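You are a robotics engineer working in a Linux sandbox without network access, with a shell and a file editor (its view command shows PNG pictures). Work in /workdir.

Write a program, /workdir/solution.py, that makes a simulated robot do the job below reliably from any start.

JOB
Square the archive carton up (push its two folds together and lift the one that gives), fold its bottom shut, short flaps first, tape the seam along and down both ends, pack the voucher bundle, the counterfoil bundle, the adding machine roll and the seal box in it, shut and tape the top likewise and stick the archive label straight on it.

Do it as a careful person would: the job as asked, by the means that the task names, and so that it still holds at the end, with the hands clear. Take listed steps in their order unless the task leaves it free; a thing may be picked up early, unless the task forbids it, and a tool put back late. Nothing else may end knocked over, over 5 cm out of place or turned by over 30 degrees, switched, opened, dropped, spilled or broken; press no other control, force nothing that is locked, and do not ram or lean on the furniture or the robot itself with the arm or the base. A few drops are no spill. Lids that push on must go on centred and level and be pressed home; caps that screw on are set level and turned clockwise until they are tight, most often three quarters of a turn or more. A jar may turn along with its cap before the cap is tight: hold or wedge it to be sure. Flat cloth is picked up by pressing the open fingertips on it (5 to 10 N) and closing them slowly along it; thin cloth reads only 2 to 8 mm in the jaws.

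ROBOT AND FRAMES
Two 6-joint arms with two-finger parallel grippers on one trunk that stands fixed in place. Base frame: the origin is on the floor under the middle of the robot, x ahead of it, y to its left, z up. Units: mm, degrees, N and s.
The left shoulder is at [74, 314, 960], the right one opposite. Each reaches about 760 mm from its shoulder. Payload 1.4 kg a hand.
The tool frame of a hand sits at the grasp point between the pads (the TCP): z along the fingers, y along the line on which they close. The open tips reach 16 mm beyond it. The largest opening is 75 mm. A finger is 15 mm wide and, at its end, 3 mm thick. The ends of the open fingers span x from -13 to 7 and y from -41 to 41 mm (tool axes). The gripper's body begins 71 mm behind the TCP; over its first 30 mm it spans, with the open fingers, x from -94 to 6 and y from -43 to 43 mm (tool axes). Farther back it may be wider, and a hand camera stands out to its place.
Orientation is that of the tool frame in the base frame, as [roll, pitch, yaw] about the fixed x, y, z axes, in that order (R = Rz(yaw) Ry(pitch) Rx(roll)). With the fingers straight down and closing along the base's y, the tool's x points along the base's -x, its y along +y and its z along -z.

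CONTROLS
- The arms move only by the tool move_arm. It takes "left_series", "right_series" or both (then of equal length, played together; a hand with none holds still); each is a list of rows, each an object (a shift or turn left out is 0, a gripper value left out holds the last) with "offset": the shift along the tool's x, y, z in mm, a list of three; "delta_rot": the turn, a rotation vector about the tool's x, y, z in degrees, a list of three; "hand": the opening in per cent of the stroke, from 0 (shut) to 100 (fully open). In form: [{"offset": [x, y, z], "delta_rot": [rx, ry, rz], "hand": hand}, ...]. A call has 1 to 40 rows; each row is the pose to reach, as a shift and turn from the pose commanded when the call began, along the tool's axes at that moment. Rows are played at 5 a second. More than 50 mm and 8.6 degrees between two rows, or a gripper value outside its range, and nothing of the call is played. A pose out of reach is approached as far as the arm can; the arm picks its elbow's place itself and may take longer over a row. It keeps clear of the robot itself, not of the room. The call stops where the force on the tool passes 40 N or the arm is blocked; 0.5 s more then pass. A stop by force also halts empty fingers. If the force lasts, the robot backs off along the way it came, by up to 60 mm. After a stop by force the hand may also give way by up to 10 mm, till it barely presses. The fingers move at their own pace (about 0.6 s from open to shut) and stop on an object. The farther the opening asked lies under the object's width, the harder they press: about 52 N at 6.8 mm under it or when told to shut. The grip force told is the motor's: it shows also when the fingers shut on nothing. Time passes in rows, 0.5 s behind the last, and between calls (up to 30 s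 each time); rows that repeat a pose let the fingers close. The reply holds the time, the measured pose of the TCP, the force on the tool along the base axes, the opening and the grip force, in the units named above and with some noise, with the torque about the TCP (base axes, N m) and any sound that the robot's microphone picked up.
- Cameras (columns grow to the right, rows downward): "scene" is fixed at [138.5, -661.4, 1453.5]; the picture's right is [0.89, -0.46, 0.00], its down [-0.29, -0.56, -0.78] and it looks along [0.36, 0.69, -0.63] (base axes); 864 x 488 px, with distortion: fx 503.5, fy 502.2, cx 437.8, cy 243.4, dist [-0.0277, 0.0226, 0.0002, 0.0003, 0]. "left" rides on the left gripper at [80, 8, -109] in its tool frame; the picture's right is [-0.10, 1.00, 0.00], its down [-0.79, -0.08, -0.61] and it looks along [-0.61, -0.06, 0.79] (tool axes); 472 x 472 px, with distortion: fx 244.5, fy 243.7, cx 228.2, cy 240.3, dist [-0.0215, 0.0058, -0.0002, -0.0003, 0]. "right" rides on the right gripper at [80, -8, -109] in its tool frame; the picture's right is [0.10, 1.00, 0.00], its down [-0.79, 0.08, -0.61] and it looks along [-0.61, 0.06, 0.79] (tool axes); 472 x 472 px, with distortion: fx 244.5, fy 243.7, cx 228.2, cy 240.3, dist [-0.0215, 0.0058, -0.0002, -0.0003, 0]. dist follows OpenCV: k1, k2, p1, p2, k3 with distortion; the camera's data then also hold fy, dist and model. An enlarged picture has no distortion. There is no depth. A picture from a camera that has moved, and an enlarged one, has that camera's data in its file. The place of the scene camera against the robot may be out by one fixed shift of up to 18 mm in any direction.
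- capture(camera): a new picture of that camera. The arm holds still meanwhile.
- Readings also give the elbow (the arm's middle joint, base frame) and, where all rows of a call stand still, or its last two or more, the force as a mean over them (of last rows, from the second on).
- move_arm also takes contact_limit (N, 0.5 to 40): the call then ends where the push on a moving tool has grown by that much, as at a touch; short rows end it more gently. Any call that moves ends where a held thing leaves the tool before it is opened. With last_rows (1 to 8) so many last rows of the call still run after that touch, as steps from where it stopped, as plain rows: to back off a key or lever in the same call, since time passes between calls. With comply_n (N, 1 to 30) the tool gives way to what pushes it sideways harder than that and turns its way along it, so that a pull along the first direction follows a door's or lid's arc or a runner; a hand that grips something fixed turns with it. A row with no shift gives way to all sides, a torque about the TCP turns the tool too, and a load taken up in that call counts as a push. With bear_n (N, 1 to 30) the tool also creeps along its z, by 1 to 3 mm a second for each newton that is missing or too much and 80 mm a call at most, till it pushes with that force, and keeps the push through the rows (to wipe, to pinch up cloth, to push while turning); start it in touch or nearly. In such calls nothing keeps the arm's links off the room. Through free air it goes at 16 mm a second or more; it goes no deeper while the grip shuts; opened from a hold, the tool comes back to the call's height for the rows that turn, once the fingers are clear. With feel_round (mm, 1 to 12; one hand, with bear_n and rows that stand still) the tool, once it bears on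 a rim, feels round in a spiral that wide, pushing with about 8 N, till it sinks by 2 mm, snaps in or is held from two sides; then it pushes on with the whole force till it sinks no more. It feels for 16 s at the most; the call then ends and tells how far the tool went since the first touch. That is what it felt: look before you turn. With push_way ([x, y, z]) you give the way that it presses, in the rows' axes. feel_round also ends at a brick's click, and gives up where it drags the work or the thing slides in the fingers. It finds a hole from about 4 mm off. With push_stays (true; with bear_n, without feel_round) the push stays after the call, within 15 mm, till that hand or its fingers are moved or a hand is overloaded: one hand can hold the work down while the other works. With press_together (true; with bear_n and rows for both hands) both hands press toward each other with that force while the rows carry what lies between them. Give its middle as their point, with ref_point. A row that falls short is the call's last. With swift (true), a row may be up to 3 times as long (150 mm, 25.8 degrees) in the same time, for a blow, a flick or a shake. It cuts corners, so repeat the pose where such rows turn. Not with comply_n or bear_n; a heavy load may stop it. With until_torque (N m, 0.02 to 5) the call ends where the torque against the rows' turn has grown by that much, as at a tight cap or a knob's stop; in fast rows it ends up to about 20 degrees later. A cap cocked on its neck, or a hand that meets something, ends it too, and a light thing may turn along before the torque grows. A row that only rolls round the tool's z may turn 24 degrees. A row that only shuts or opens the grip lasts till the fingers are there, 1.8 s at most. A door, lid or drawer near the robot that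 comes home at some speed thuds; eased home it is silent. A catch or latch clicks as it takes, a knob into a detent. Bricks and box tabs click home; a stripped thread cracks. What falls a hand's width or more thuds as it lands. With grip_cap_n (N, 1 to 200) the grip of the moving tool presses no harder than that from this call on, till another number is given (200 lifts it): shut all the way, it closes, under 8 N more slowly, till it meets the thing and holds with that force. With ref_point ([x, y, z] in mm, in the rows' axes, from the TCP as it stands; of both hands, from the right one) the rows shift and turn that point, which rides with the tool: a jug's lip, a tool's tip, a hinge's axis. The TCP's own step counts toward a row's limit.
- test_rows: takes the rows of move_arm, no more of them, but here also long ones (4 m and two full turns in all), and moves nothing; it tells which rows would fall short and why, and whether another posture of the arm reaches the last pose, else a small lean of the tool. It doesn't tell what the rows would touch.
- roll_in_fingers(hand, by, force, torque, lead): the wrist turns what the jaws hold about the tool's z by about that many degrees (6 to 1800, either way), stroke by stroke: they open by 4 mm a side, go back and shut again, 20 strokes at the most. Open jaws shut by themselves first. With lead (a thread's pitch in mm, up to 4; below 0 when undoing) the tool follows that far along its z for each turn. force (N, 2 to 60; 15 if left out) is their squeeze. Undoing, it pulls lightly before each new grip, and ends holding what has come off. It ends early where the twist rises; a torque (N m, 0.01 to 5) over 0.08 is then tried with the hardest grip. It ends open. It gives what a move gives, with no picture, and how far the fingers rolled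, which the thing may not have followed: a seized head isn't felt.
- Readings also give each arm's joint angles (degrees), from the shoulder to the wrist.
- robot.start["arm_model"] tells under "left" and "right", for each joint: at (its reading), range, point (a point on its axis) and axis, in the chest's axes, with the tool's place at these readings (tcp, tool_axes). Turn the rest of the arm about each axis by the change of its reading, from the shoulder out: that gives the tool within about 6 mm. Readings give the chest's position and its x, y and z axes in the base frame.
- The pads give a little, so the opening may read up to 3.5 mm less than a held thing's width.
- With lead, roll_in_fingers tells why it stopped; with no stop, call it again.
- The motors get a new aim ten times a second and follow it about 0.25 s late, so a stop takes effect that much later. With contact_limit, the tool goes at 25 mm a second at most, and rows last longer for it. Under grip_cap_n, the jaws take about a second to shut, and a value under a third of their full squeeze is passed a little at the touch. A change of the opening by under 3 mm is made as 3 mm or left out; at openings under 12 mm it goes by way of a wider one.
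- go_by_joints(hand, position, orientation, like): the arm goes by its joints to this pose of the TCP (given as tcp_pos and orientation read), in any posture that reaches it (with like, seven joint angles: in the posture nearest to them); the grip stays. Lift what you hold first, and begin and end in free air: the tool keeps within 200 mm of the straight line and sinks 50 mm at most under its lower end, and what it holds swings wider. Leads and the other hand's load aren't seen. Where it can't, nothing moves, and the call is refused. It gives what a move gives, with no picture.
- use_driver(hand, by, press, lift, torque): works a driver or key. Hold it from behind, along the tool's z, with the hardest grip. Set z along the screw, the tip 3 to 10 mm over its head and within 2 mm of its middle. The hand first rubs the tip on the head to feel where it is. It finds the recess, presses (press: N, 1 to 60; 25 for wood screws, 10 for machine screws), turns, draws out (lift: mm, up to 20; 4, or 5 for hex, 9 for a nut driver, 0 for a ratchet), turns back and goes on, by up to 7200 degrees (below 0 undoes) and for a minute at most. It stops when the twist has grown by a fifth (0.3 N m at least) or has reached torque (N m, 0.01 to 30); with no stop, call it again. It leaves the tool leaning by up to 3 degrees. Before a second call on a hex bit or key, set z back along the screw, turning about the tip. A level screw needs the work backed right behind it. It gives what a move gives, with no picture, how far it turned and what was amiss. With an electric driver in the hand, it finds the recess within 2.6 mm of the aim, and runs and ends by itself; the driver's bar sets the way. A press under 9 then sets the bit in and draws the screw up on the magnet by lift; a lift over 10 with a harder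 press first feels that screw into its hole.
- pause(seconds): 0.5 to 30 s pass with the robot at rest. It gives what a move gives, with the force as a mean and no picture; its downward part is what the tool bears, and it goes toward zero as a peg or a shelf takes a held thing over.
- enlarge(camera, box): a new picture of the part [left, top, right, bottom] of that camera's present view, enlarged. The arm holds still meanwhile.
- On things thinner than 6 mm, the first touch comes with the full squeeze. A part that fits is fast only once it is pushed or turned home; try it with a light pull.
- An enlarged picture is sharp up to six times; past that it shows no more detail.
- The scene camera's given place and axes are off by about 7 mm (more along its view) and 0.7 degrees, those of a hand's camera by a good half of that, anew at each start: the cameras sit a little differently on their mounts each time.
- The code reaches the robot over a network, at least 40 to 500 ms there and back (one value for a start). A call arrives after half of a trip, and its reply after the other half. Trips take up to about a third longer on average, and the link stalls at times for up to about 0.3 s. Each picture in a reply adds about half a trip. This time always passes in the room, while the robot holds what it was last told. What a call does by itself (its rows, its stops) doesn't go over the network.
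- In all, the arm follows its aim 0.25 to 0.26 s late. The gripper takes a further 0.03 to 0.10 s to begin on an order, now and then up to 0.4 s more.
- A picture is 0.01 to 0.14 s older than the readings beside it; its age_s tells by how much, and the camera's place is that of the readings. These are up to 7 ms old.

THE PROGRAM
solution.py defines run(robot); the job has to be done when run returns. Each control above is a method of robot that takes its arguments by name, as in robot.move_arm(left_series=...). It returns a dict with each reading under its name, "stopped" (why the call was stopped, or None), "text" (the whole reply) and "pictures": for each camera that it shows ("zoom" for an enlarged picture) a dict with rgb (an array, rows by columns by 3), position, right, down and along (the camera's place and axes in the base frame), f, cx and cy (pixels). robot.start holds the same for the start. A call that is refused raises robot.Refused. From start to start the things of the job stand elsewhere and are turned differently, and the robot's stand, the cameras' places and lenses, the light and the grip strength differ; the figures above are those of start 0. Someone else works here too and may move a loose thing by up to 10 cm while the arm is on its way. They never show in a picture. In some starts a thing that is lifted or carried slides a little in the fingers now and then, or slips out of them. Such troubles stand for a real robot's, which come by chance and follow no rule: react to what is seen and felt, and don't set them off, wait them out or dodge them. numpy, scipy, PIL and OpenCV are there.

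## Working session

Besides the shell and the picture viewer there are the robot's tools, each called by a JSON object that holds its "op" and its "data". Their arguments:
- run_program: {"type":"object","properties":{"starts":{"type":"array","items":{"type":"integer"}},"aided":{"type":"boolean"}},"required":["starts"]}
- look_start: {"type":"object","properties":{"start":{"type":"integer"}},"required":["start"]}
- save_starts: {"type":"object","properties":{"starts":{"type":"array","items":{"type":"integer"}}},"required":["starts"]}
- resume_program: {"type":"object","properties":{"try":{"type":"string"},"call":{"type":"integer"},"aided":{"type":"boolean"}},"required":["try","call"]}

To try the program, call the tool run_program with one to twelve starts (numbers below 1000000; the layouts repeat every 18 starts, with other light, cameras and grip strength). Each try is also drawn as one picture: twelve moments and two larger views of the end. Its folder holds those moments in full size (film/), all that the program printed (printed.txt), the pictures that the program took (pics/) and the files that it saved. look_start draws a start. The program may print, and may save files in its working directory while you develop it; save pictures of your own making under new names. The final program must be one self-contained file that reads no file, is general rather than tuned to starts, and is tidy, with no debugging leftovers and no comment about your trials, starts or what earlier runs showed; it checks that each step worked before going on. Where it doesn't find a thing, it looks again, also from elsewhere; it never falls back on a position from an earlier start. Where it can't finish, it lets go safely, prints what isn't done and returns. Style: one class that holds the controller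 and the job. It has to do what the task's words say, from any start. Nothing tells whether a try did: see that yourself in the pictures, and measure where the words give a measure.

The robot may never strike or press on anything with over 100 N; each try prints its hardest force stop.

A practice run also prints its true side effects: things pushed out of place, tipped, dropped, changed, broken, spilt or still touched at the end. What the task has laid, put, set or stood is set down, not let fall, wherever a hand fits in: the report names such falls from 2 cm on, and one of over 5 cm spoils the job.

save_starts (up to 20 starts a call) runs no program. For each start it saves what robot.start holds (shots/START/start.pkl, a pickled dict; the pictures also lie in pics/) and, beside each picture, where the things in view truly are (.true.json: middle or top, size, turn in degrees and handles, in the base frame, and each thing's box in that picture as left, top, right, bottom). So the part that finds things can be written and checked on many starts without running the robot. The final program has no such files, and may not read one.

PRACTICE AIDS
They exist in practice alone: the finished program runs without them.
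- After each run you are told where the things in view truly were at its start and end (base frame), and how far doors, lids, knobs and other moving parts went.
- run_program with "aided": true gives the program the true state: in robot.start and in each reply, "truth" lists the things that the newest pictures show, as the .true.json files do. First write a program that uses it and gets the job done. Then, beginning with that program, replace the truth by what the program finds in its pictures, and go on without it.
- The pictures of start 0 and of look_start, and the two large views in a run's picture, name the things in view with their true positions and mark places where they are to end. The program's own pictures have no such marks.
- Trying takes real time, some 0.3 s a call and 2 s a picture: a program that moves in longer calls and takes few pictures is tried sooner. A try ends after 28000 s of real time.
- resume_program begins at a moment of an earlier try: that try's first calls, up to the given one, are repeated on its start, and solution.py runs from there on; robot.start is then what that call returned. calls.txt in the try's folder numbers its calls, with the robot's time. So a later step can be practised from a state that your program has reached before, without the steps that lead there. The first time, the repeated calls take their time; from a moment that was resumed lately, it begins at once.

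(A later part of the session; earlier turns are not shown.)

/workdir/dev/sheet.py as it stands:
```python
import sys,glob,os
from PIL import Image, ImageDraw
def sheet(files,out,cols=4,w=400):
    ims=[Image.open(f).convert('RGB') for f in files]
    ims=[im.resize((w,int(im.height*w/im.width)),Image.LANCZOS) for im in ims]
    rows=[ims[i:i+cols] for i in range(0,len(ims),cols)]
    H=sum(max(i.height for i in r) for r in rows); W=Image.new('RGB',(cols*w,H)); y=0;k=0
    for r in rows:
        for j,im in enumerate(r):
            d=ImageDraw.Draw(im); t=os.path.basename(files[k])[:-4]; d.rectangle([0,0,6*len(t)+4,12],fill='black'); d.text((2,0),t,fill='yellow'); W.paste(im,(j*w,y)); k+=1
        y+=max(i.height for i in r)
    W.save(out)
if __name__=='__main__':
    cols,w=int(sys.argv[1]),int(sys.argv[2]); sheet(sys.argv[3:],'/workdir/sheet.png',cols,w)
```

```bash
cd /workdir; echo ------; cat solution.py; echo ------; cat dev/steps.py
```

```text
------
import sys
sys.path.insert(0,'/workdir/dev')
from steps import *
RES=('021_start16',17)
def run(robot):
    c=Ctl(robot,RES)
    try:
        C=cen(c)+V(0,0,870)
        c.move(right=shift(c.goal['right'],(-20,-60,30)))
        c.go(**both(lambda h:clamp(h,C+V(0,0,60),72,40)),hand={'left':60,'right':60})
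        c.move(**both(lambda h:clamp(h,C,76,14)))
        c.move(**both(lambda h:clamp(h,C,76,0)),speed=30,push=both(lambda h:(0,-SG[h]*7,0)))
        D=V(485,-80,0)
        c.move(**both(lambda h:[clamp(h,p,f) for p,f in ((C+V(0,0,25),74),((480,-30,940),50),((480,-70,945),20),(D+V(0,0,915),-6))]),speed=80,spin=30); c.status(); c.angles()
        c.move(**both(lambda h:clamp(h,D+V(0,0,869),-8)),speed=40); c.status(); c.angles()
        c.move(**both(lambda h:clamp(h,D+V(0,0,869),-8,20)),speed=20,push=False); c.angles()
        c.move(**both(lambda h:clamp(h,D+V(0,0,930),10,50)))
        c.zoom(C,330,'stands'); c.angles()
        C=D-V(43,0,0)
        c.go(**both(lambda h:shift(shortflap(h,C,0,913),(0,SG[h]*30,0))),hand={'left':0,'right':0})
        last=0
        for a in (45,90,110,130):
            c.move(**both(lambda h:[shortflap(h,C,x,913) for x in np.linspace(last,a,4)]),speed=60); last=a; c.status(a); c.angles()
        c.zoom(C+V(0,0,900),230,'short'); c.call('pause',seconds=3)
        c.move(**both(lambda h:[shortflap(h,C,x,913) for x in (110,90,70,45,20)]),speed=100); c.angles('free')
        c.move(**both(lambda h:shift(c.goal[h],(0,SG[h]*90,40))))
        c.zoom(C+V(0,0,900),230,'free'); c.angles()
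    finally: c.close()
------
from base import *
SG={'left':1,'right':-1}
def square(c):
    def R(p,psi=0,t=2,o=.15,d=12):
        r=np.radians(psi); k=(-(2+d)*np.sin(r),(3+.29*d)*np.cos(r),14-d)
        return turn(tip(p,(o,0,-1),(-np.cos(r),-np.sin(r),0),k),(-t,0,0),p)
    def L(p,t=30,w=3): return turn(tip(p,(0.1,0,-1),(-1,0,0),(3,w,15)),(-t,0,0),p)
    def arc(a):
        r=np.radians(a); K=V(480,-116,753)+153*V(0,-np.cos(r),np.sin(r))+V(0,0,3)
        return R(K,np.interp(a,[35,70],[0,85]),np.interp(a,[14,60,85,110,150],[2,2,14,14,0]),.15+a/400,np.interp(a,[14,45,90,150],[11,16,20,20]))
    c.go(left=L((480,120,900)),right=R((480,-286,900)),hand={'left':0,'right':0})
    c.move(left=[L((480,120,770)),L((480,120,750))],right=[R((480,-286,780)),R((480,-286,762))])
    c.move(left=L((480,107,750)),right=R((480,-272,762)),speed=25,push={'left':(0,-5,-1),'right':(0,5,0)},hold=3)
    c.move(right=R((480,-268,797)),speed=25)
    c.move(left=c.goal['left'],right=c.goal['right'],push={'left':(0,-26,-1),'right':(0,26,-2)},least=10)
    last=14
    for a,H,Vv in ((25,14,4),(40,9,4),(70,6,8),(88,3.5,14)):
        c.move(left=c.goal['left'],right=[arc(x) for x in np.linspace(last,a,4)[1:]],speed=70,push={'left':(0,-H*.6,-1),'right':(0,H,-Vv)}); last=a
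    c.move(left=[L((480,125,760)),L((470,190,900))],push=False)
    c.go(left=tip((400,280,950),(.3,0,-1)))
    for a,H,Vv in ((100,1,13),(115,0,7),(132,0,6)):
        c.move(right=[arc(x) for x in np.linspace(last,a,4)[1:]],speed=70,push={'right':(0,H,-Vv)}); last=a
    c.status(a,'right'); c.angles(); c.call('pause',seconds=6)
    c.move(right=[arc(x) for x in (115,100)]+[shift(arc(90),(0,-30,30))],speed=80,push=False); c.angles('free')
def clamp(h,C,pitch,out=0,g=29,yaw=0):
    R=rv([0,0,yaw]); n=R@V(0,-SG[h],0); f=np.radians(pitch); p=R@V(np.sin(f),0,-np.cos(f)); g=np.radians(g)
    return tip(V(*C)-n*(112+out),np.cos(g)*n+np.sin(g)*p,np.sin(g)*n-np.cos(g)*p,(7,0,14))
def both(f): return {h:f(h) for h in SIDES}
def cen(c,d=(477,0)): return V(*c.truth.get('archive carton',{'centre':d})['centre'][:2],0)
def shortflap(h,C,a,zh,r=52,lean=30):
    s=SG[h]; a=np.radians(a); l=np.radians(lean); p=C+V(0,s*(111.5-r*np.sin(a)+3*np.cos(a)),zh+r*np.cos(a)+3*np.sin(a))
    return tip(p,(.2,-s*np.sin(l),-np.cos(l)),(0,s,0),(0,0,14))
```

```bash
cd /workdir; cat dev/base.py; echo ------; cat dev/kin.py; echo -----; cat dev/dry.py; cat dev/res.sh
```

```text
import numpy as np, pickle, os, sys, time, copy
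from kin import *
from vis import *
np.set_printoptions(suppress=True,linewidth=170,precision=1)
SIDES=('left','right')
V=lambda *a: np.array(a,float)
def pose(p,z=(0,0,-1),x=(-1,0,0)):
    z=unit(z); x=np.asarray(x,float); x=unit(x-z*(x@z)); return T(np.c_[x,np.cross(z,x),z],np.asarray(p,float))
def tip(p,z=(0,0,-1),x=(-1,0,0),at=(0,0,16)):
    M=pose(p,z,x); M[:3,3]-=M[:3,:3]@np.array(at,float); return M
def shift(M,d):
    M=M.copy(); M[:3,3]+=d; return M
def local(M,d): return shift(M,M[:3,:3]@np.array(d,float))
def at(M,p): return np.asarray(p,float)@M[:3,:3].T+M[:3,3]
def turn(M,v,about=None):
    c=M[:3,3] if about is None else np.asarray(about,float); R=rv(np.asarray(v,float))
    return T(R,c-R@c)@M
def blend(A,B,t):
    return T(A[:3,:3]@rv(logr(A[:3,:3].T@B[:3,:3])*t),A[:3,3]*(1-t)+B[:3,3]*t)
def gap(A,B):
    return np.linalg.norm(A[:3,3]-B[:3,3]),np.linalg.norm(logr(A[:3,:3].T@B[:3,:3]))
def load(run): return pickle.load(open(f'/workdir/runs/{run}/shots.pkl','rb'))
class Ctl:
    def __init__(s,robot,resume=None,cal=16):
        s.robot=robot; s.n=0; s.logf=open('log.txt','w'); s.truth={}; s.shots=[]
        if resume:
            d=pickle.load(open(f'/workdir/runs/{resume[0]}/state.pkl','rb'))
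            s.__dict__.update(d[resume[1]]); s.hist={k:v for k,v in d.items() if k<=resume[1]}
            s.take(robot.start)
        else:
            s.hist={}
            s.arm={h:Arm(robot.start,h) for h in SIDES}; s.scene=np.eye(4)
            if cal is not None:
                C=pickle.load(open(f'/workdir/dev/cal_{cal}.pkl','rb')); s.scene=C['scene']
                for h in SIDES: s.arm[h].__dict__.update(C[h])
            s.read={}; s.q={}; s.force={}; s.open={}; s.torque={}; s.pos={}; s.squeeze={}; s.aim={}; s.goal={}; s.qg={}; s.ff={}
            s.take(robot.start)
            for h in SIDES: s.sync(h)
    def sync(s,h): s.ff[h]=np.zeros(3); s.qg[h]=s.arm[h].ik(s.pos[h],s.q[h])[0]; s.aim[h]=s.arm[h].fk(s.qg[h]); s.goal[h]=s.pos[h].copy()
    def log(s,*a):
        print(f'[{s.n} t={s.t:.0f}]',*a,file=s.logf,flush=True)
    def save(s):
        s.hist[s.n]=copy.deepcopy({k:v for k,v in s.__dict__.items() if k not in('robot','logf','hist','shots')})
    def close(s):
        s.save(); pickle.dump(s.hist,open('state.pkl','wb')); pickle.dump(s.shots,open('shots.pkl','wb')); s.log('END')
    def take(s,r):
        for h in SIDES:
            if h+'_tcp_pos' in r:
                s.read[h]=T(rpy(r[h+'_orientation']),r[h+'_tcp_pos']); s.q[h]=np.array(r[h+'_joint angles'])[[0,1,3,4,5,6]]
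                s.force[h]=np.array(r.get(h+'_mean force',r[h+'_wrist_force'])); s.open[h]=r[h+'_opening']; s.torque[h]=np.array(r[h+'_wrist_torque']); s.squeeze[h]=r[h+'_finger_force']
                s.pos[h]=s.arm[h].true(s.q[h],s.read[h])
        s.t=r.get('time',getattr(s,'t',0))
        for t in r.get('truth',[]): s.truth[t['name'].replace('archive carton ','')]=dict(t,n=s.n)
    def call(s,name,**kw):
        s.save()
        r=getattr(s.robot,name)(**kw); s.n+=1; s.take(r)
        extra=[l for l in r['text'].split('\n') if not l.startswith(('left_','right_','time','chest','left joints','right joints','taken')) and 'times; it has' not in l and not l.startswith('stops so far')]
        if r['stopped'] or extra: s.log(name,'STOP' if r['stopped'] else '',extra or r['stopped'])
        return r
    def status(s,tag='',hs=SIDES):
        for h in ([hs] if isinstance(hs,str) else hs):
            s.log(tag,h[0],'p',s.pos[h][:3,3],'lag',s.goal[h][:3,3]-s.pos[h][:3,3],round(gap(s.goal[h],s.pos[h])[1],1),'F',s.force[h],'op',s.open[h],'q',s.q[h].round().astype(int))
    def shot(s,cam,box=None,tag=''):
        r=s.call('capture',camera=cam) if box is None else s.call('enlarge',camera=cam,box=[int(b) for b in box])
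        p=dict(r['pictures'][cam if box is None else 'zoom']); p.update(cam=cam,n=s.n,tag=tag,read=copy.deepcopy(s.read),pos=copy.deepcopy(s.pos),q=copy.deepcopy(s.q),truth=r.get('truth'),open=dict(s.open))
        p['C']=camT(p)@s.scene if cam=='scene' else s.arm[cam].true(s.q[cam],camT(p))@s.arm[cam].mount
        s.shots.append(p)
        from PIL import Image
        Image.fromarray(p['rgb']).save(f's{s.n:03d}_{cam}{"_"+tag if tag else ""}.png')
        return p
    def zoom(s,X,r,tag=''):
        p=dict(s.scenecam()); u=proj(p,X)[0]; k=p['f']*r/np.linalg.norm(p['C'][:3,3]-X)
        return s.shot('scene',[max(0,u[0]-k),max(0,u[1]-k*.7),min(864,u[0]+k),min(488,u[1]+k*.7)],tag)
    def scenecam(s):
        if not hasattr(s,'sc'): s.sc={k:v for k,v in s.shot('scene').items() if k!='rgb'}
        return s.sc
    def move(s,left=None,right=None,speed=200,spin=40,hand=None,hold=0,push=None,least=1,**kw):
        """left/right: a true pose or list of waypoints (same count for both)"""
        way={h:(list(w) if isinstance(w,list) else [w]) for h,w in zip(SIDES,(left,right)) if w is not None}
        n=max(len(w) for w in way.values())
        for w in way.values(): w+= [w[-1]]*(n-len(w))
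        rows={h:[] for h in way}; last={h:s.goal[h] for h in way}
        for i in range(n):
            k=max(least,int(np.ceil(max(max(gap(last[h],way[h][i])[0]/min(speed/5,46),gap(last[h],way[h][i])[1]/min(spin/5,8)) for h in way)-1e-6)))
            for h in way:
                rows[h]+=[blend(last[h],way[h][i],(j+1)/k) for j in range(k)]; last[h]=way[h][i]
        for h in way: rows[h]+=[last[h]]*hold
        qs={}
        for h in way:
            q=s.qg[h]; qs[h]=[]; worst=0
            for M in rows[h]:
                q,e=s.arm[h].ik(M,q); qs[h].append(q); worst=max(worst,e)
            if worst>2: raise RuntimeError(f'out of reach {h} {worst:.1f} {q.round()}')
        N=len(rows[h]); ff={}
        for h in way:
            F0=s.ff[h]; F1=np.array(push[h],float) if push and h in push else (F0 if push is not False else np.zeros(3))
            ff[h]=[F0+(F1-F0)*min(1,(i+1)/max(1,N-hold)) for i in range(N)]
        parts=int(np.ceil(N/40)); step=int(np.ceil(N/parts))
        for a in range(0,N,step):
            arg={}
            for h in way:
                I=inv(s.aim[h]); ser=[]
                for q,F in zip(qs[h][a:a+step],ff[h][a:a+step]):
                    D=I@s.arm[h].fk(q+s.arm[h].lean(q,F)); row={'offset':D[:3,3].round(3).tolist(),'delta_rot':logr(D[:3,:3]).round(4).tolist()}
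                    if hand and h in hand: row['hand']=float(hand[h])
                    ser.append(row)
                arg[h+'_series']=ser
            r=s.call('move_arm',**arg,**kw)
            for h in way:
                if r['stopped']: s.sync(h)
                else: s.qg[h]=qs[h][a:a+step][-1]; s.ff[h]=ff[h][a:a+step][-1]; s.aim[h]=s.arm[h].fk(s.qg[h]+s.arm[h].lean(s.qg[h],s.ff[h])); s.goal[h]=s.arm[h].fkt(s.qg[h])
            if r['stopped']: break
        return r
    def jpath(s,h,M,n=6,frm=None):
        a=s.arm[h]; q0=s.qg[h] if frm is None else a.ik(frm,s.qg[h])[0]; q1,e=a.ik(M,q0)
        if e>1: q1,e=a.ik(M)
        if e>1: raise RuntimeError(f'unreachable {h} {M[:3,3]} {e:.1f} {q1.round()}')
        return [a.fkt(q0+(q1-q0)*(i+1)/n) for i in range(n)]
    def go(s,left=None,right=None,**kw):
        return s.move(left=None if left is None else s.jpath('left',left),right=None if right is None else s.jpath('right',right),**kw)
    def settle(s,*hs):
        g={h:s.goal[h].copy() for h in hs}
        for h in hs: s.sync(h)
        s.move(**g)
    def grip(s,h,v,**kw):
        return s.call('move_arm',**{h+'_series':[{'hand':float(v)}]},**kw)
    def angles(s,tag=''):
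        t=s.truth.get('archive carton',{})
        s.log(tag,'carton',t.get('centre'),t.get('yaw'),t.get('tilt'),t.get('n'),' '.join(k.replace(' flap','').replace(' bottom','B').replace(' top','T').replace(' wall','W')+'=%d'%v['now']+('' if v['n']==s.n else '?') for k,v in sorted(s.truth.items()) if 'now' in v and 'drawer' not in k))
    def now(s,k): return s.truth.get(k,{}).get('now',0)
    def look(s,X,cam,up,h):
        """tool pose which puts the hand camera at cam, with X in the upper middle of its picture"""
        z=unit(np.asarray(X,float)-cam); x=np.asarray(up,float); x=unit(x-z*(x@z))
        M=pose((0,0,0),z,x)@T(rv([0,14,0]),np.zeros(3)); M[:3,3]=cam-M[:3,:3]@V(80,0,-109); return M

class Fake:
    """dry run: perfect arms, blank pictures"""
    def __init__(s,start=16,resume=None):
        s.start=pickle.load(open(f'/workdir/shots/{start}/start.pkl','rb')); s.pics=s.start['pictures']; s.arm={h:Arm(s.start,h) for h in SIDES}
        s.q={h:s.arm[h].at.copy() for h in SIDES}; s.op={h:75 for h in SIDES}; s.t=0
        if resume:
            d=pickle.load(open(f'/workdir/runs/{resume[0]}/state.pkl','rb'))[resume[1]]; s.q=dict(d['qg']); s.op=dict(d['open']); s.start=s.rep()
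    def rep(s):
        r={'stopped':None,'text':'time','time':s.t,'pictures':{}}
        for h in SIDES:
            M=s.arm[h].fk(s.q[h]); q=s.q[h]
            r.update({h+'_tcp_pos':M[:3,3],h+'_orientation':Rot.from_matrix(M[:3,:3]).as_euler('xyz',degrees=True),h+'_joint angles':np.insert(q,2,0),h+'_wrist_force':[0,0,0],h+'_wrist_torque':[0,0,0],h+'_opening':s.op[h],h+'_finger_force':0})
        return r
    def move_arm(s,**kw):
        for h in SIDES:
            if h+'_series' in kw:
                a=s.arm[h]; M0=a.fk(s.q[h]); a.bend=lambda q:np.zeros(6)
                for row in kw[h+'_series']:
                    s.q[h]=a.ik(M0@T(rv(row.get('delta_rot',[0,0,0])),row.get('offset',[0,0,0])),s.q[h])[0]; s.op[h]=row.get('hand',s.op[h]/.75)*.75
                n=len(kw[h+'_series'])
        s.t+=n/5+.8
        return s.rep()
    def pause(s,**k): return s.rep()
    def capture(s,camera): return {'stopped':None,'text':'taken','pictures':{camera:s.pics[camera]}}
    def enlarge(s,camera,box): return {'stopped':None,'text':'taken','pictures':{'zoom':s.pics[camera]}}
------
import numpy as np, cv2
from scipy.spatial.transform import Rotation as Rot
def rpy(o): return Rot.from_euler('xyz',o,degrees=True).as_matrix()
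def rv(v): return cv2.Rodrigues(np.radians(np.asarray(v,float)))[0]
def logr(R):
    v=np.array([R[2,1]-R[1,2],R[0,2]-R[2,0],R[1,0]-R[0,1]])/2; s=np.linalg.norm(v); c=(np.trace(R)-1)/2
    if c<-0.99: return np.degrees(Rot.from_matrix(R).as_rotvec())
    return np.degrees(v*(np.arctan2(s,c)/s if s>1e-12 else 1))
def T(R,p):
    M=np.eye(4); M[:3,:3]=R; M[:3,3]=p; return M
def inv(M):
    R=M[:3,:3].T; return T(R,-R@M[:3,3])
def cross(a,b): return np.array([a[1]*b[2]-a[2]*b[1],a[2]*b[0]-a[0]*b[2],a[0]*b[1]-a[1]*b[0]])
def small(v): return T(rv(v[:3]),v[3:])
FLEX=np.array([0,.06,.08,.3,.6,0])
class Arm:
    def __init__(s,start,side):
        m=start['arm_model'][side]; k=[0,1,3,4,5,6]
        C=np.array(start['chest position'])
        s.at=np.array(m['at'])[k]; s.rng=np.array(m['range'])[k]
        s.pt=np.array(m['point'])[k]+C; s.ax=np.array(m['axis'])[k]; s.ax/=np.linalg.norm(s.ax,axis=1)[:,None]
        R=np.array(m['tool_axes']).T; u,_,vt=np.linalg.svd(R)
        s.M=T(u@vt,np.array(m['tcp'])+C); s.off=np.zeros(6); s.mount=np.eye(4); s.base=np.zeros(3)
    def frames(s,q):
        G=np.eye(4); out=[]
        for i in range(6):
            R=rv(s.ax[i]*(q[i]-s.at[i])); G=G@T(R,s.pt[i]-R@s.pt[i]); out.append(G)
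        return out
    def fk(s,q): return s.frames(q)[-1]@s.M
    def tau(a,q):
        G=a.frames(q); P=lambda i,p:G[i][:3,:3]@p+G[i][:3,3]
        ms=[(1,(a.pt[1]+a.pt[2])/2,1.5),(2,(a.pt[2]+a.pt[3])/2,1.0),(3,(a.pt[3]+a.pt[4])/2,.45),(4,a.pt[5],.4),(5,a.pt[5]+a.M[:3,2]*50,.7)]
        t=np.zeros(6); mom=np.zeros(3); mass=0
        for l,p,m in ms[::-1]:
            mom=mom+m*P(l,p); mass+=m
            t[l]=cross((mom-mass*P(l,a.pt[l]))/1000,[0,0,-9.81])@(G[l][:3,:3]@a.ax[l])
        return t
    def bend(s,q): return s.off+FLEX*s.tau(q)
    def true(s,q,read): return T(np.eye(3),s.base)@s.fk(q+s.bend(q))@inv(s.fk(q))@read
    def ik(arm,M,q0=None,it=40):
        """motor angles for the true pose M"""
        q=np.array([0,30,70,60,90,0.] if q0 is None else q0,float); P=M[:3,3]-arm.base
        for k in range(it):
            if k<2 or k%3==0: b=arm.bend(q)
            G=arm.frames(q+b); F=G[-1]@arm.M
            e=np.r_[P-F[:3,3],np.radians(logr(M[:3,:3]@F[:3,:3].T))*200]
            if np.linalg.norm(e)<0.05: break
            J=np.zeros((6,6))
            for i in range(6):
                a=G[i][:3,:3]@arm.ax[i]; p=G[i][:3,:3]@arm.pt[i]+G[i][:3,3]
                J[:3,i]=cross(a,F[:3,3]-p); J[3:,i]=a*200
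            dq=np.degrees(np.linalg.solve(J.T@J+4*np.eye(6),J.T@e)); dq*=min(1,25/np.abs(dq).max())
            q=np.clip(q+dq,arm.rng[:,0],arm.rng[:,1])
        return q,np.linalg.norm(e)
    def fkt(s,q): return T(np.eye(3),s.base)@s.fk(q+s.bend(q))
    def margin(s,q): return min((q-s.rng[:,0]).min(),(s.rng[:,1]-q).min())
    def jac(s,q,at=(0,0,0)):
        G=s.frames(q); F=G[-1]@s.M; P=F[:3,:3]@np.array(at,float)+F[:3,3]; J=np.zeros((6,6))
        for i in range(6):
            a=G[i][:3,:3]@s.ax[i]; J[:3,i]=cross(a,P-G[i][:3,:3]@s.pt[i]-G[i][:3,3])/1000; J[3:,i]=a
        return J
    point=(0,0,12); weight=0; com=(0,0,0)
    def lean(s,q,F):
        """extra joint angles that carry the load and push with F"""
        t=s.jac(q,s.point)[:3].T@F
        if s.weight: t=t+s.jac(q,s.com)[2]*s.weight
        return GIVE*t
GIVE=np.degrees(1/np.array([80,80,80,12,10.5,10]))
-----
import sys,os,importlib.util
os.makedirs('/tmp/dry',exist_ok=True); os.chdir('/tmp/dry'); sys.path.insert(0,'/workdir/dev')
from base import *
sp=importlib.util.spec_from_file_location('sol','/workdir/solution.py'); m=importlib.util.module_from_spec(sp); sp.loader.exec_module(m)
try: m.run(Fake(16,getattr(m,'RES',None)))
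finally:
    if len(sys.argv)>1: print(open('log.txt').read())
print('dry ok')
#!/bin/bash
# newest run: log + sheet. args: cols width [grep pattern]
d=$(ls -dt /workdir/runs/*/ | head -1); cd $d; echo $d; grep -E "${3:-.}" log.txt | sed 's/ q \[.*//; s/  */ /g' | cut -c1-190
rm -f /workdir/sheet.png; f=$(ls s[0-9]*.png 2>/dev/null | grep -v s001_scene); [ -n "$f" ] && python3 /workdir/dev/sheet.py ${1:-3} ${2:-480} $f
```

{"op": "resume_program", "data": {"try": "021_start16", "call": 17, "aided": true}}

```text
start 16: the program ran to its end; ended at 84 s after 19 calls; force stops 0; side effects: none; picture: runs/025_start16/film.png
truly, at the start (base frame, mm): archive carton middle [480.0, -10.0, 752.0], turned -90.0 degrees; voucher bundle middle [394.0, 282.0, 776.0], turned -99.0 degrees; archive carton inside top [440.0, -10.0, 828.0], turned -90.0 degrees; counterfoil bundle middle [590.0, 251.0, 774.0], turned -99.0 degrees; adding machine roll middle [499.0, 310.0, 781.0], turned -99.0 degrees; seal box middle [485.0, 223.0, 777.0], turned -99.0 degrees; archive label middle [413.0, -400.0, 837.0], turned -90.0 degrees; label feeder middle [439.0, -400.0, 799.0], turned -90.0 degrees; tape board middle [495.0, -470.0, 764.0], turned -90.0 degrees; red tape gun middle [559.0, -472.0, 791.0], turned -90.0 degrees; archive carton right bottom flap middle [400.0, -195.0, 754.0], turned to -0.0 degrees (shut 90.0, open 0.0); archive carton back bottom flap middle [396.0, -160.0, 761.0], turned to 0.0 degrees (shut 90.0, open 0.0); goods board middle [495.0, 266.0, 764.0], turned -99.0 degrees; archive carton back wall middle [480.0, -160.0, 761.0], turned to 178.0 degrees (shut 90.0, open 0.0)
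truly, at the end (base frame, mm): archive carton middle [419.0, -36.0, 752.0], turned -93.0 degrees; voucher bundle middle [394.0, 282.0, 776.0], turned -99.0 degrees; seal box middle [485.0, 223.0, 777.0], turned -99.0 degrees; archive label middle [413.0, -400.0, 837.0], turned -90.0 degrees; archive carton back wall middle [419.0, -33.0, 905.0], turned to 89.1 degrees (shut 90.0, open 0.0); archive carton left wall middle [425.0, 77.0, 829.0], turned to 90.9 degrees (shut 90.0, open 0.0); archive carton back top flap middle [503.0, -38.0, 904.0], turned to 1.5 degrees (shut 90.0, open 0.0); archive carton left top flap middle [505.0, 73.0, 829.0], turned to -0.0 degrees (shut 90.0, open 0.0); archive carton back bottom flap middle [336.0, -29.0, 905.0], turned to 0.2 degrees (shut 90.0, open 0.0); archive carton left bottom flap middle [345.0, 81.0, 829.0], turned to -0.0 degrees (shut 90.0, open 0.0); archive carton right wall middle [413.0, -146.0, 829.0], turned to 90.9 degrees (shut 90.0, open 0.0); archive carton right top flap middle [493.0, -150.0, 829.0], turned to 1.3 degrees (shut 90.0, open 0.0); archive carton right bottom flap middle [334.0, -142.0, 829.0], turned to -0.0 degrees (shut 90.0, open 0.0); label feeder middle [439.0, -400.0, 799.0], turned -90.0 degrees; goods board middle [495.0, 266.0, 764.0], turned -99.0 degrees; archive carton front top flap middle [503.0, -40.0, 752.0], turned to 1.1 degrees (shut 90.0, open 0.0)
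truly, parts that move: archive carton right bottom flap turns from 90 (shut) to 0 (open) degrees: -0 at the start, -0 to -0 on the way, -0 at the end; archive carton back bottom flap turns from 90 (shut) to 0 (open) degrees: 0 at the start, 0 to 0.2 on the way, 0.2 at the end; archive carton back wall turns from 90 (shut) to 0 (open) degrees: 178 at the start, 45 to 178 on the way, 89.1 at the end; archive carton left wall turns from 90 (shut) to 0 (open) degrees: 2 at the start, 2 to 135 on the way, 90.9 at the end; archive carton left bottom flap turns from 90 (shut) to 0 (open) degrees: 0 at the start, 0 to 0 on the way, -0 at the end; archive carton left top flap turns from 90 (shut) to 0 (open) degrees: 0 at the start, 0 to 0 on the way, -0 at the end; archive carton back top flap turns from 90 (shut) to 0 (open) degrees: 0 at the start, 0 to 2.4 on the way, 1.5 at the end; archive carton front bottom flap turns from 90 (shut) to 0 (open) degrees: 0 at the start, 0 to 1.1 on the way, 1.1 at the end
```

```bash
cd /workdir; dev/res.sh 3 560
```

```text
/workdir/runs/025_start16/
[22 t=55] l p [478.5 31.1 929. ] lag [ 6.6 16.5 -13.3] 3.8 F [-2.8 0. 2.2] op 45.2
[22 t=55] r p [ 480.7 -189.4 922.5] lag [ 4.3 -18.2 -6.9] 2.3 F [-3.4 1.2 1.2] op 45.2
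[22 t=55] carton [421.0, -37.0, 752.0] -92.0 0 22 backB=0 backT=0 backW=93 frontB=1 frontT=1 leftB=0 leftT=0 leftW=86 rightB=0
[23 t=57] l p [480.3 24.2 926. ] lag [ 4.8 23.5 -56.3] 11.2 F [-1.3 -0.5 9. ] op 45.2
[23 t=57] r p [ 482. -190.4 875.9] lag [ 3.1 -17.2 -6.3] 2.2 F [-1.3 0.3 0. ] op 45.2
[23 t=57] carton [421.0, -37.0, 752.0] -92.0 1 23 backB=0 backT=2 backW=98 frontB=1? frontT=1 leftB=0 leftT=0 leftW=81 rightB=0
[24 t=59] carton [421.0, -37.0, 754.0] -92.0 2 24 backB=0 backT=1 backW=86 frontB=1? frontT=2 leftB=0 leftT=0 leftW=93 rightB=0
[26 t=61] carton [420.0, -36.0, 752.0] -93.0 0 26 backB=0 backT=1 backW=88 frontB=1? frontT=1? leftB=0 leftT=0 leftW=91 rightB=0? rightT=1 rightW=91
[28 t=70] 45 l p [438.6 4.3 965.2] lag [ 0.6 -0.6 -1.4] 0.2 F [ 0.5 0.7 -0.2] op 0.0
[28 t=70] 45 r p [ 438.9 -163.1 966.9] lag [ 0.3 -0.6 -3.1] 0.4 F [-1.4 -0.1 -0.2] op 0.0
[28 t=70] carton [420.0, -36.0, 752.0] -93.0 0 28 backB=0 backT=1 backW=89 frontB=1? frontT=1? leftB=0 leftT=0 leftW=91 rightB=0 rightT=1 rightW=91
[29 t=72] 90 l p [439.4 -13.3 931. ] lag [-0.1 -0.3 -3.1] 0.1 F [-0.3 0.5 -0.2] op 0.0
[29 t=72] 90 r p [ 439.6 -146.3 930.7] lag [-0.4 -0.1 -2.8] 0.5 F [-0.7 0.3 0.1] op 0.0
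[29 t=72] carton [420.0, -36.0, 752.0] -93.0 0 29 backB=0 backT=1 backW=89 frontB=1? frontT=1? leftB=0 leftT=0 leftW=91 rightB=0 rightT=1 rightW=91
[30 t=74] 110 l p [449.2 -16.1 925.7] lag [-10. 4.6 -15.8] 2.8 F [ 1.1 -0.2 5.7] op 0.0
[30 t=74] 110 r p [ 448. -147.5 921.9] lag [ -8.7 -1. -12. ] 2.2 F [ 0.4 -0.6 4.1] op 0.0
[30 t=74] carton [420.0, -36.0, 755.0] -93.0 4 30 backB=0 backT=1 backW=89 frontB=1? frontT=1? leftB=0 leftT=0 leftW=90 rightB=0 rightT=1 rightW=90
[31 t=75] 130 l p [452.7 -12.8 924.5] lag [-13.5 9.4 -30.7] 5.1 F [-1.6 1.4 9.4] op 0.0
[31 t=75] 130 r p [ 452.1 -148.2 920.9] lag [-12.9 -8.4 -27.1] 4.7 F [-2.8 -2. 10.4] op 0.0
[31 t=75] carton [420.0, -36.0, 756.0] -93.0 5 31 backB=0 backT=1 backW=88 frontB=1? frontT=1? leftB=0 leftT=0 leftW=91 rightB=0 rightT=1 rightW=91
[34 t=82] free carton [419.0, -36.0, 752.0] -93.0 0 34 backB=0 backT=1 backW=89 frontB=1? frontT=1? leftB=0 leftT=0 leftW=90 rightB=0 rightT=1 rightW=90
[36 t=84] carton [419.0, -36.0, 752.0] -93.0 0 36 backB=0 backT=1 backW=89 frontB=1? frontT=1? leftB=0 leftT=0 leftW=90 rightB=0 rightT=1 rightW=90
[36 t=84] END
```

View /workdir/runs/025_start16/film.png

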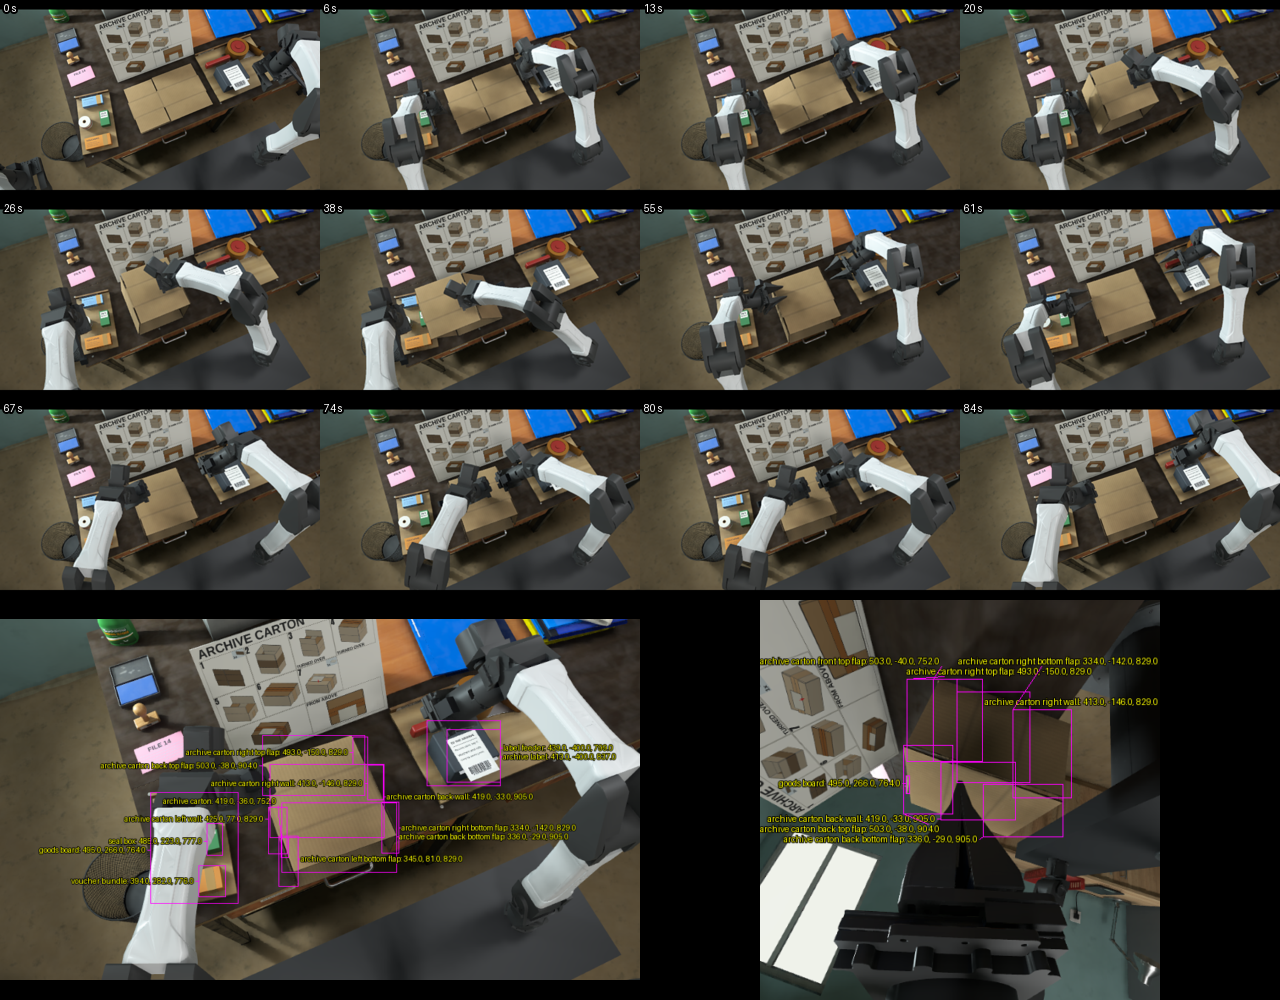

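```bash
cd /workdir; cat runs/025_start16/calls.txt | cut -c1-150 | tail -22; ls runs/025_start16 runs/025_start16/film; cat runs/024_start16/log.txt | cut -c1-200 | head -40
```

```text
15 31.0 s move_arm
16 37.8 s pause
17 40.9 s move_arm
18 42.2 s move_arm
19 48.1 s move_arm
20 49.4 s move_arm
21 50.8 s move_arm
22 55.0 s move_arm
23 57.1 s move_arm
24 59.2 s move_arm
25 60.6 s move_arm
26 61.0 s enlarge
27 67.1 s move_arm
28 69.8 s move_arm
29 72.1 s move_arm
30 73.7 s move_arm
31 75.4 s move_arm
32 75.7 s enlarge
33 80.0 s pause
34 82.3 s move_arm
35 83.8 s move_arm
36 84.1 s enlarge
runs/025_start16:
calls.txt
film
film.png
log.txt
pics
printed.txt
s026_scene_stands.png
s032_scene_short.png
s036_scene_free.png
shots.pkl
solution.py
state.pkl

runs/025_start16/film:
00_0s.png
01_6s.png
02_13s.png
03_20s.png
04_26s.png
05_38s.png
06_55s.png
07_61s.png
08_67s.png
09_74s.png
10_80s.png
11_84s.png
[22 t=53] (36, 6, 55) l p [473.3 128.6 880.9] lag [ 1.4 -0.2  3.2] 0.8 F [ 0.9  5.7 -0.3] op 41.1 q [  2  38 134 -60  39  90]
[22 t=53] (36, 6, 55) r p [ 473.9 -125.9  881.8] lag [ 0.7 -0.6  2.3] 0.4 F [ 1.2 -5.3 -2. ] op 41.1 q [  3  39 130 -54  39  95]
[22 t=53]  carton [481.0, 3.0, 762.0] -90.0 0 22 backB=0 backT=0 backW=89 frontB=0? frontT=0? leftB=0 leftT=0 leftW=90 rightB=0 rightT=0 rightW=90
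[27 t=60] (30, 6, 55) l p [480.  130.4 881.7] lag [1.2 0.2 1.7] 0.6 F [ 2.4  5.9 -2.7] op 41.1 q [  1  41 128 -57  32  88]
[27 t=60] (30, 6, 55) r p [ 479.5 -124.8  881.2] lag [1.6 0.2 2.2] 0.5 F [-0.6 -6.  -1.4] op 41.1 q [  2  43 124 -52  32  95]
[27 t=60]  carton [484.0, 5.0, 762.0] -90.0 1 27 backB=0 backT=0 backW=89 frontB=0? frontT=0? leftB=0 leftT=0 leftW=90 rightB=0 rightT=0 rightW=90
[32 t=68] (25, 6, 55) l p [485.5 133.3 879.6] lag [ 0.9 -0.6  3.2] 0.3 F [ 0.5  6.  -1.2] op 41.1 q [  0  44 123 -56  26  88]
[32 t=68] (25, 6, 55) r p [ 484.4 -122.6  880. ] lag [ 2.  -0.1  2.8] 0.4 F [ 0.  -5.9 -1.6] op 41.1 q [  2  46 119 -50  27  95]
[32 t=68]  carton [487.0, 7.0, 761.0] -90.0 0 32 backB=0 backT=0 backW=89 frontB=0? frontT=0? leftB=0 leftT=0 leftW=90 rightB=0 rightT=0 rightW=90
[37 t=75] (18, 6, 55) l p [489.3 134.9 878.4] lag [ 0.8 -0.4  3.6] 0.4 F [ 0.5  5.8 -0.9] op 41.1 q [  0  49 116 -51  18  87]
[37 t=75] (18, 6, 55) r p [ 488.7 -120.7  878.6] lag [1.4 0.2 3.4] 0.5 F [ 1.2 -4.8 -1.4] op 41.1 q [  2  50 112 -48  20  95]
[37 t=75]  carton [489.0, 9.0, 760.0] -90.0 0 37 backB=0 backT=0 backW=89 frontB=0? frontT=0? leftB=0 leftT=0 leftW=90 rightB=0 rightT=0 rightW=90
[42 t=83] (50, 6, 55) l p [482.5 133.5 884. ] lag [0.9 0.8 1.7] 0.3 F [-0.5  3.3 -2. ] op 41.1 q [  5  31 140 -61  56  90]
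[42 t=83] (50, 6, 55) r p [ 481.7 -117.2  883.8] lag [ 1.6 -1.2  1.9] 0.4 F [-0.3 -5.9 -1.2] op 41.1 q [  8  33 136 -55  58  97]
[42 t=83]  carton [489.0, 9.0, 752.0] -91.0 0 42 backB=0 backT=0 backW=89 frontB=0? frontT=0? leftB=0 leftT=0 leftW=90 rightB=0 rightT=0 rightW=90
[47 t=90] (30, 6, 0) l p [487.1 136.4 878.9] lag [1.  0.2 4.5] 0.5 F [ 1.   5.9 -1.8] op 0.0 q [  0  42 126 -56  31  88]
[47 t=90] (30, 6, 0) r p [ 486.8 -118.4  879.9] lag [ 1.4 -0.2  3.5] 0.6 F [ 0.  -6.7 -0.9] op 0.0 q [  3  44 122 -52  33  96]
[47 t=90]  carton [492.0, 9.0, 760.0] -90.0 1 47 backB=0 backT=0 backW=89 frontB=0? frontT=0? leftB=0 leftT=0 leftW=90 rightB=0 rightT=0 rightW=90
[49 t=93] END
```

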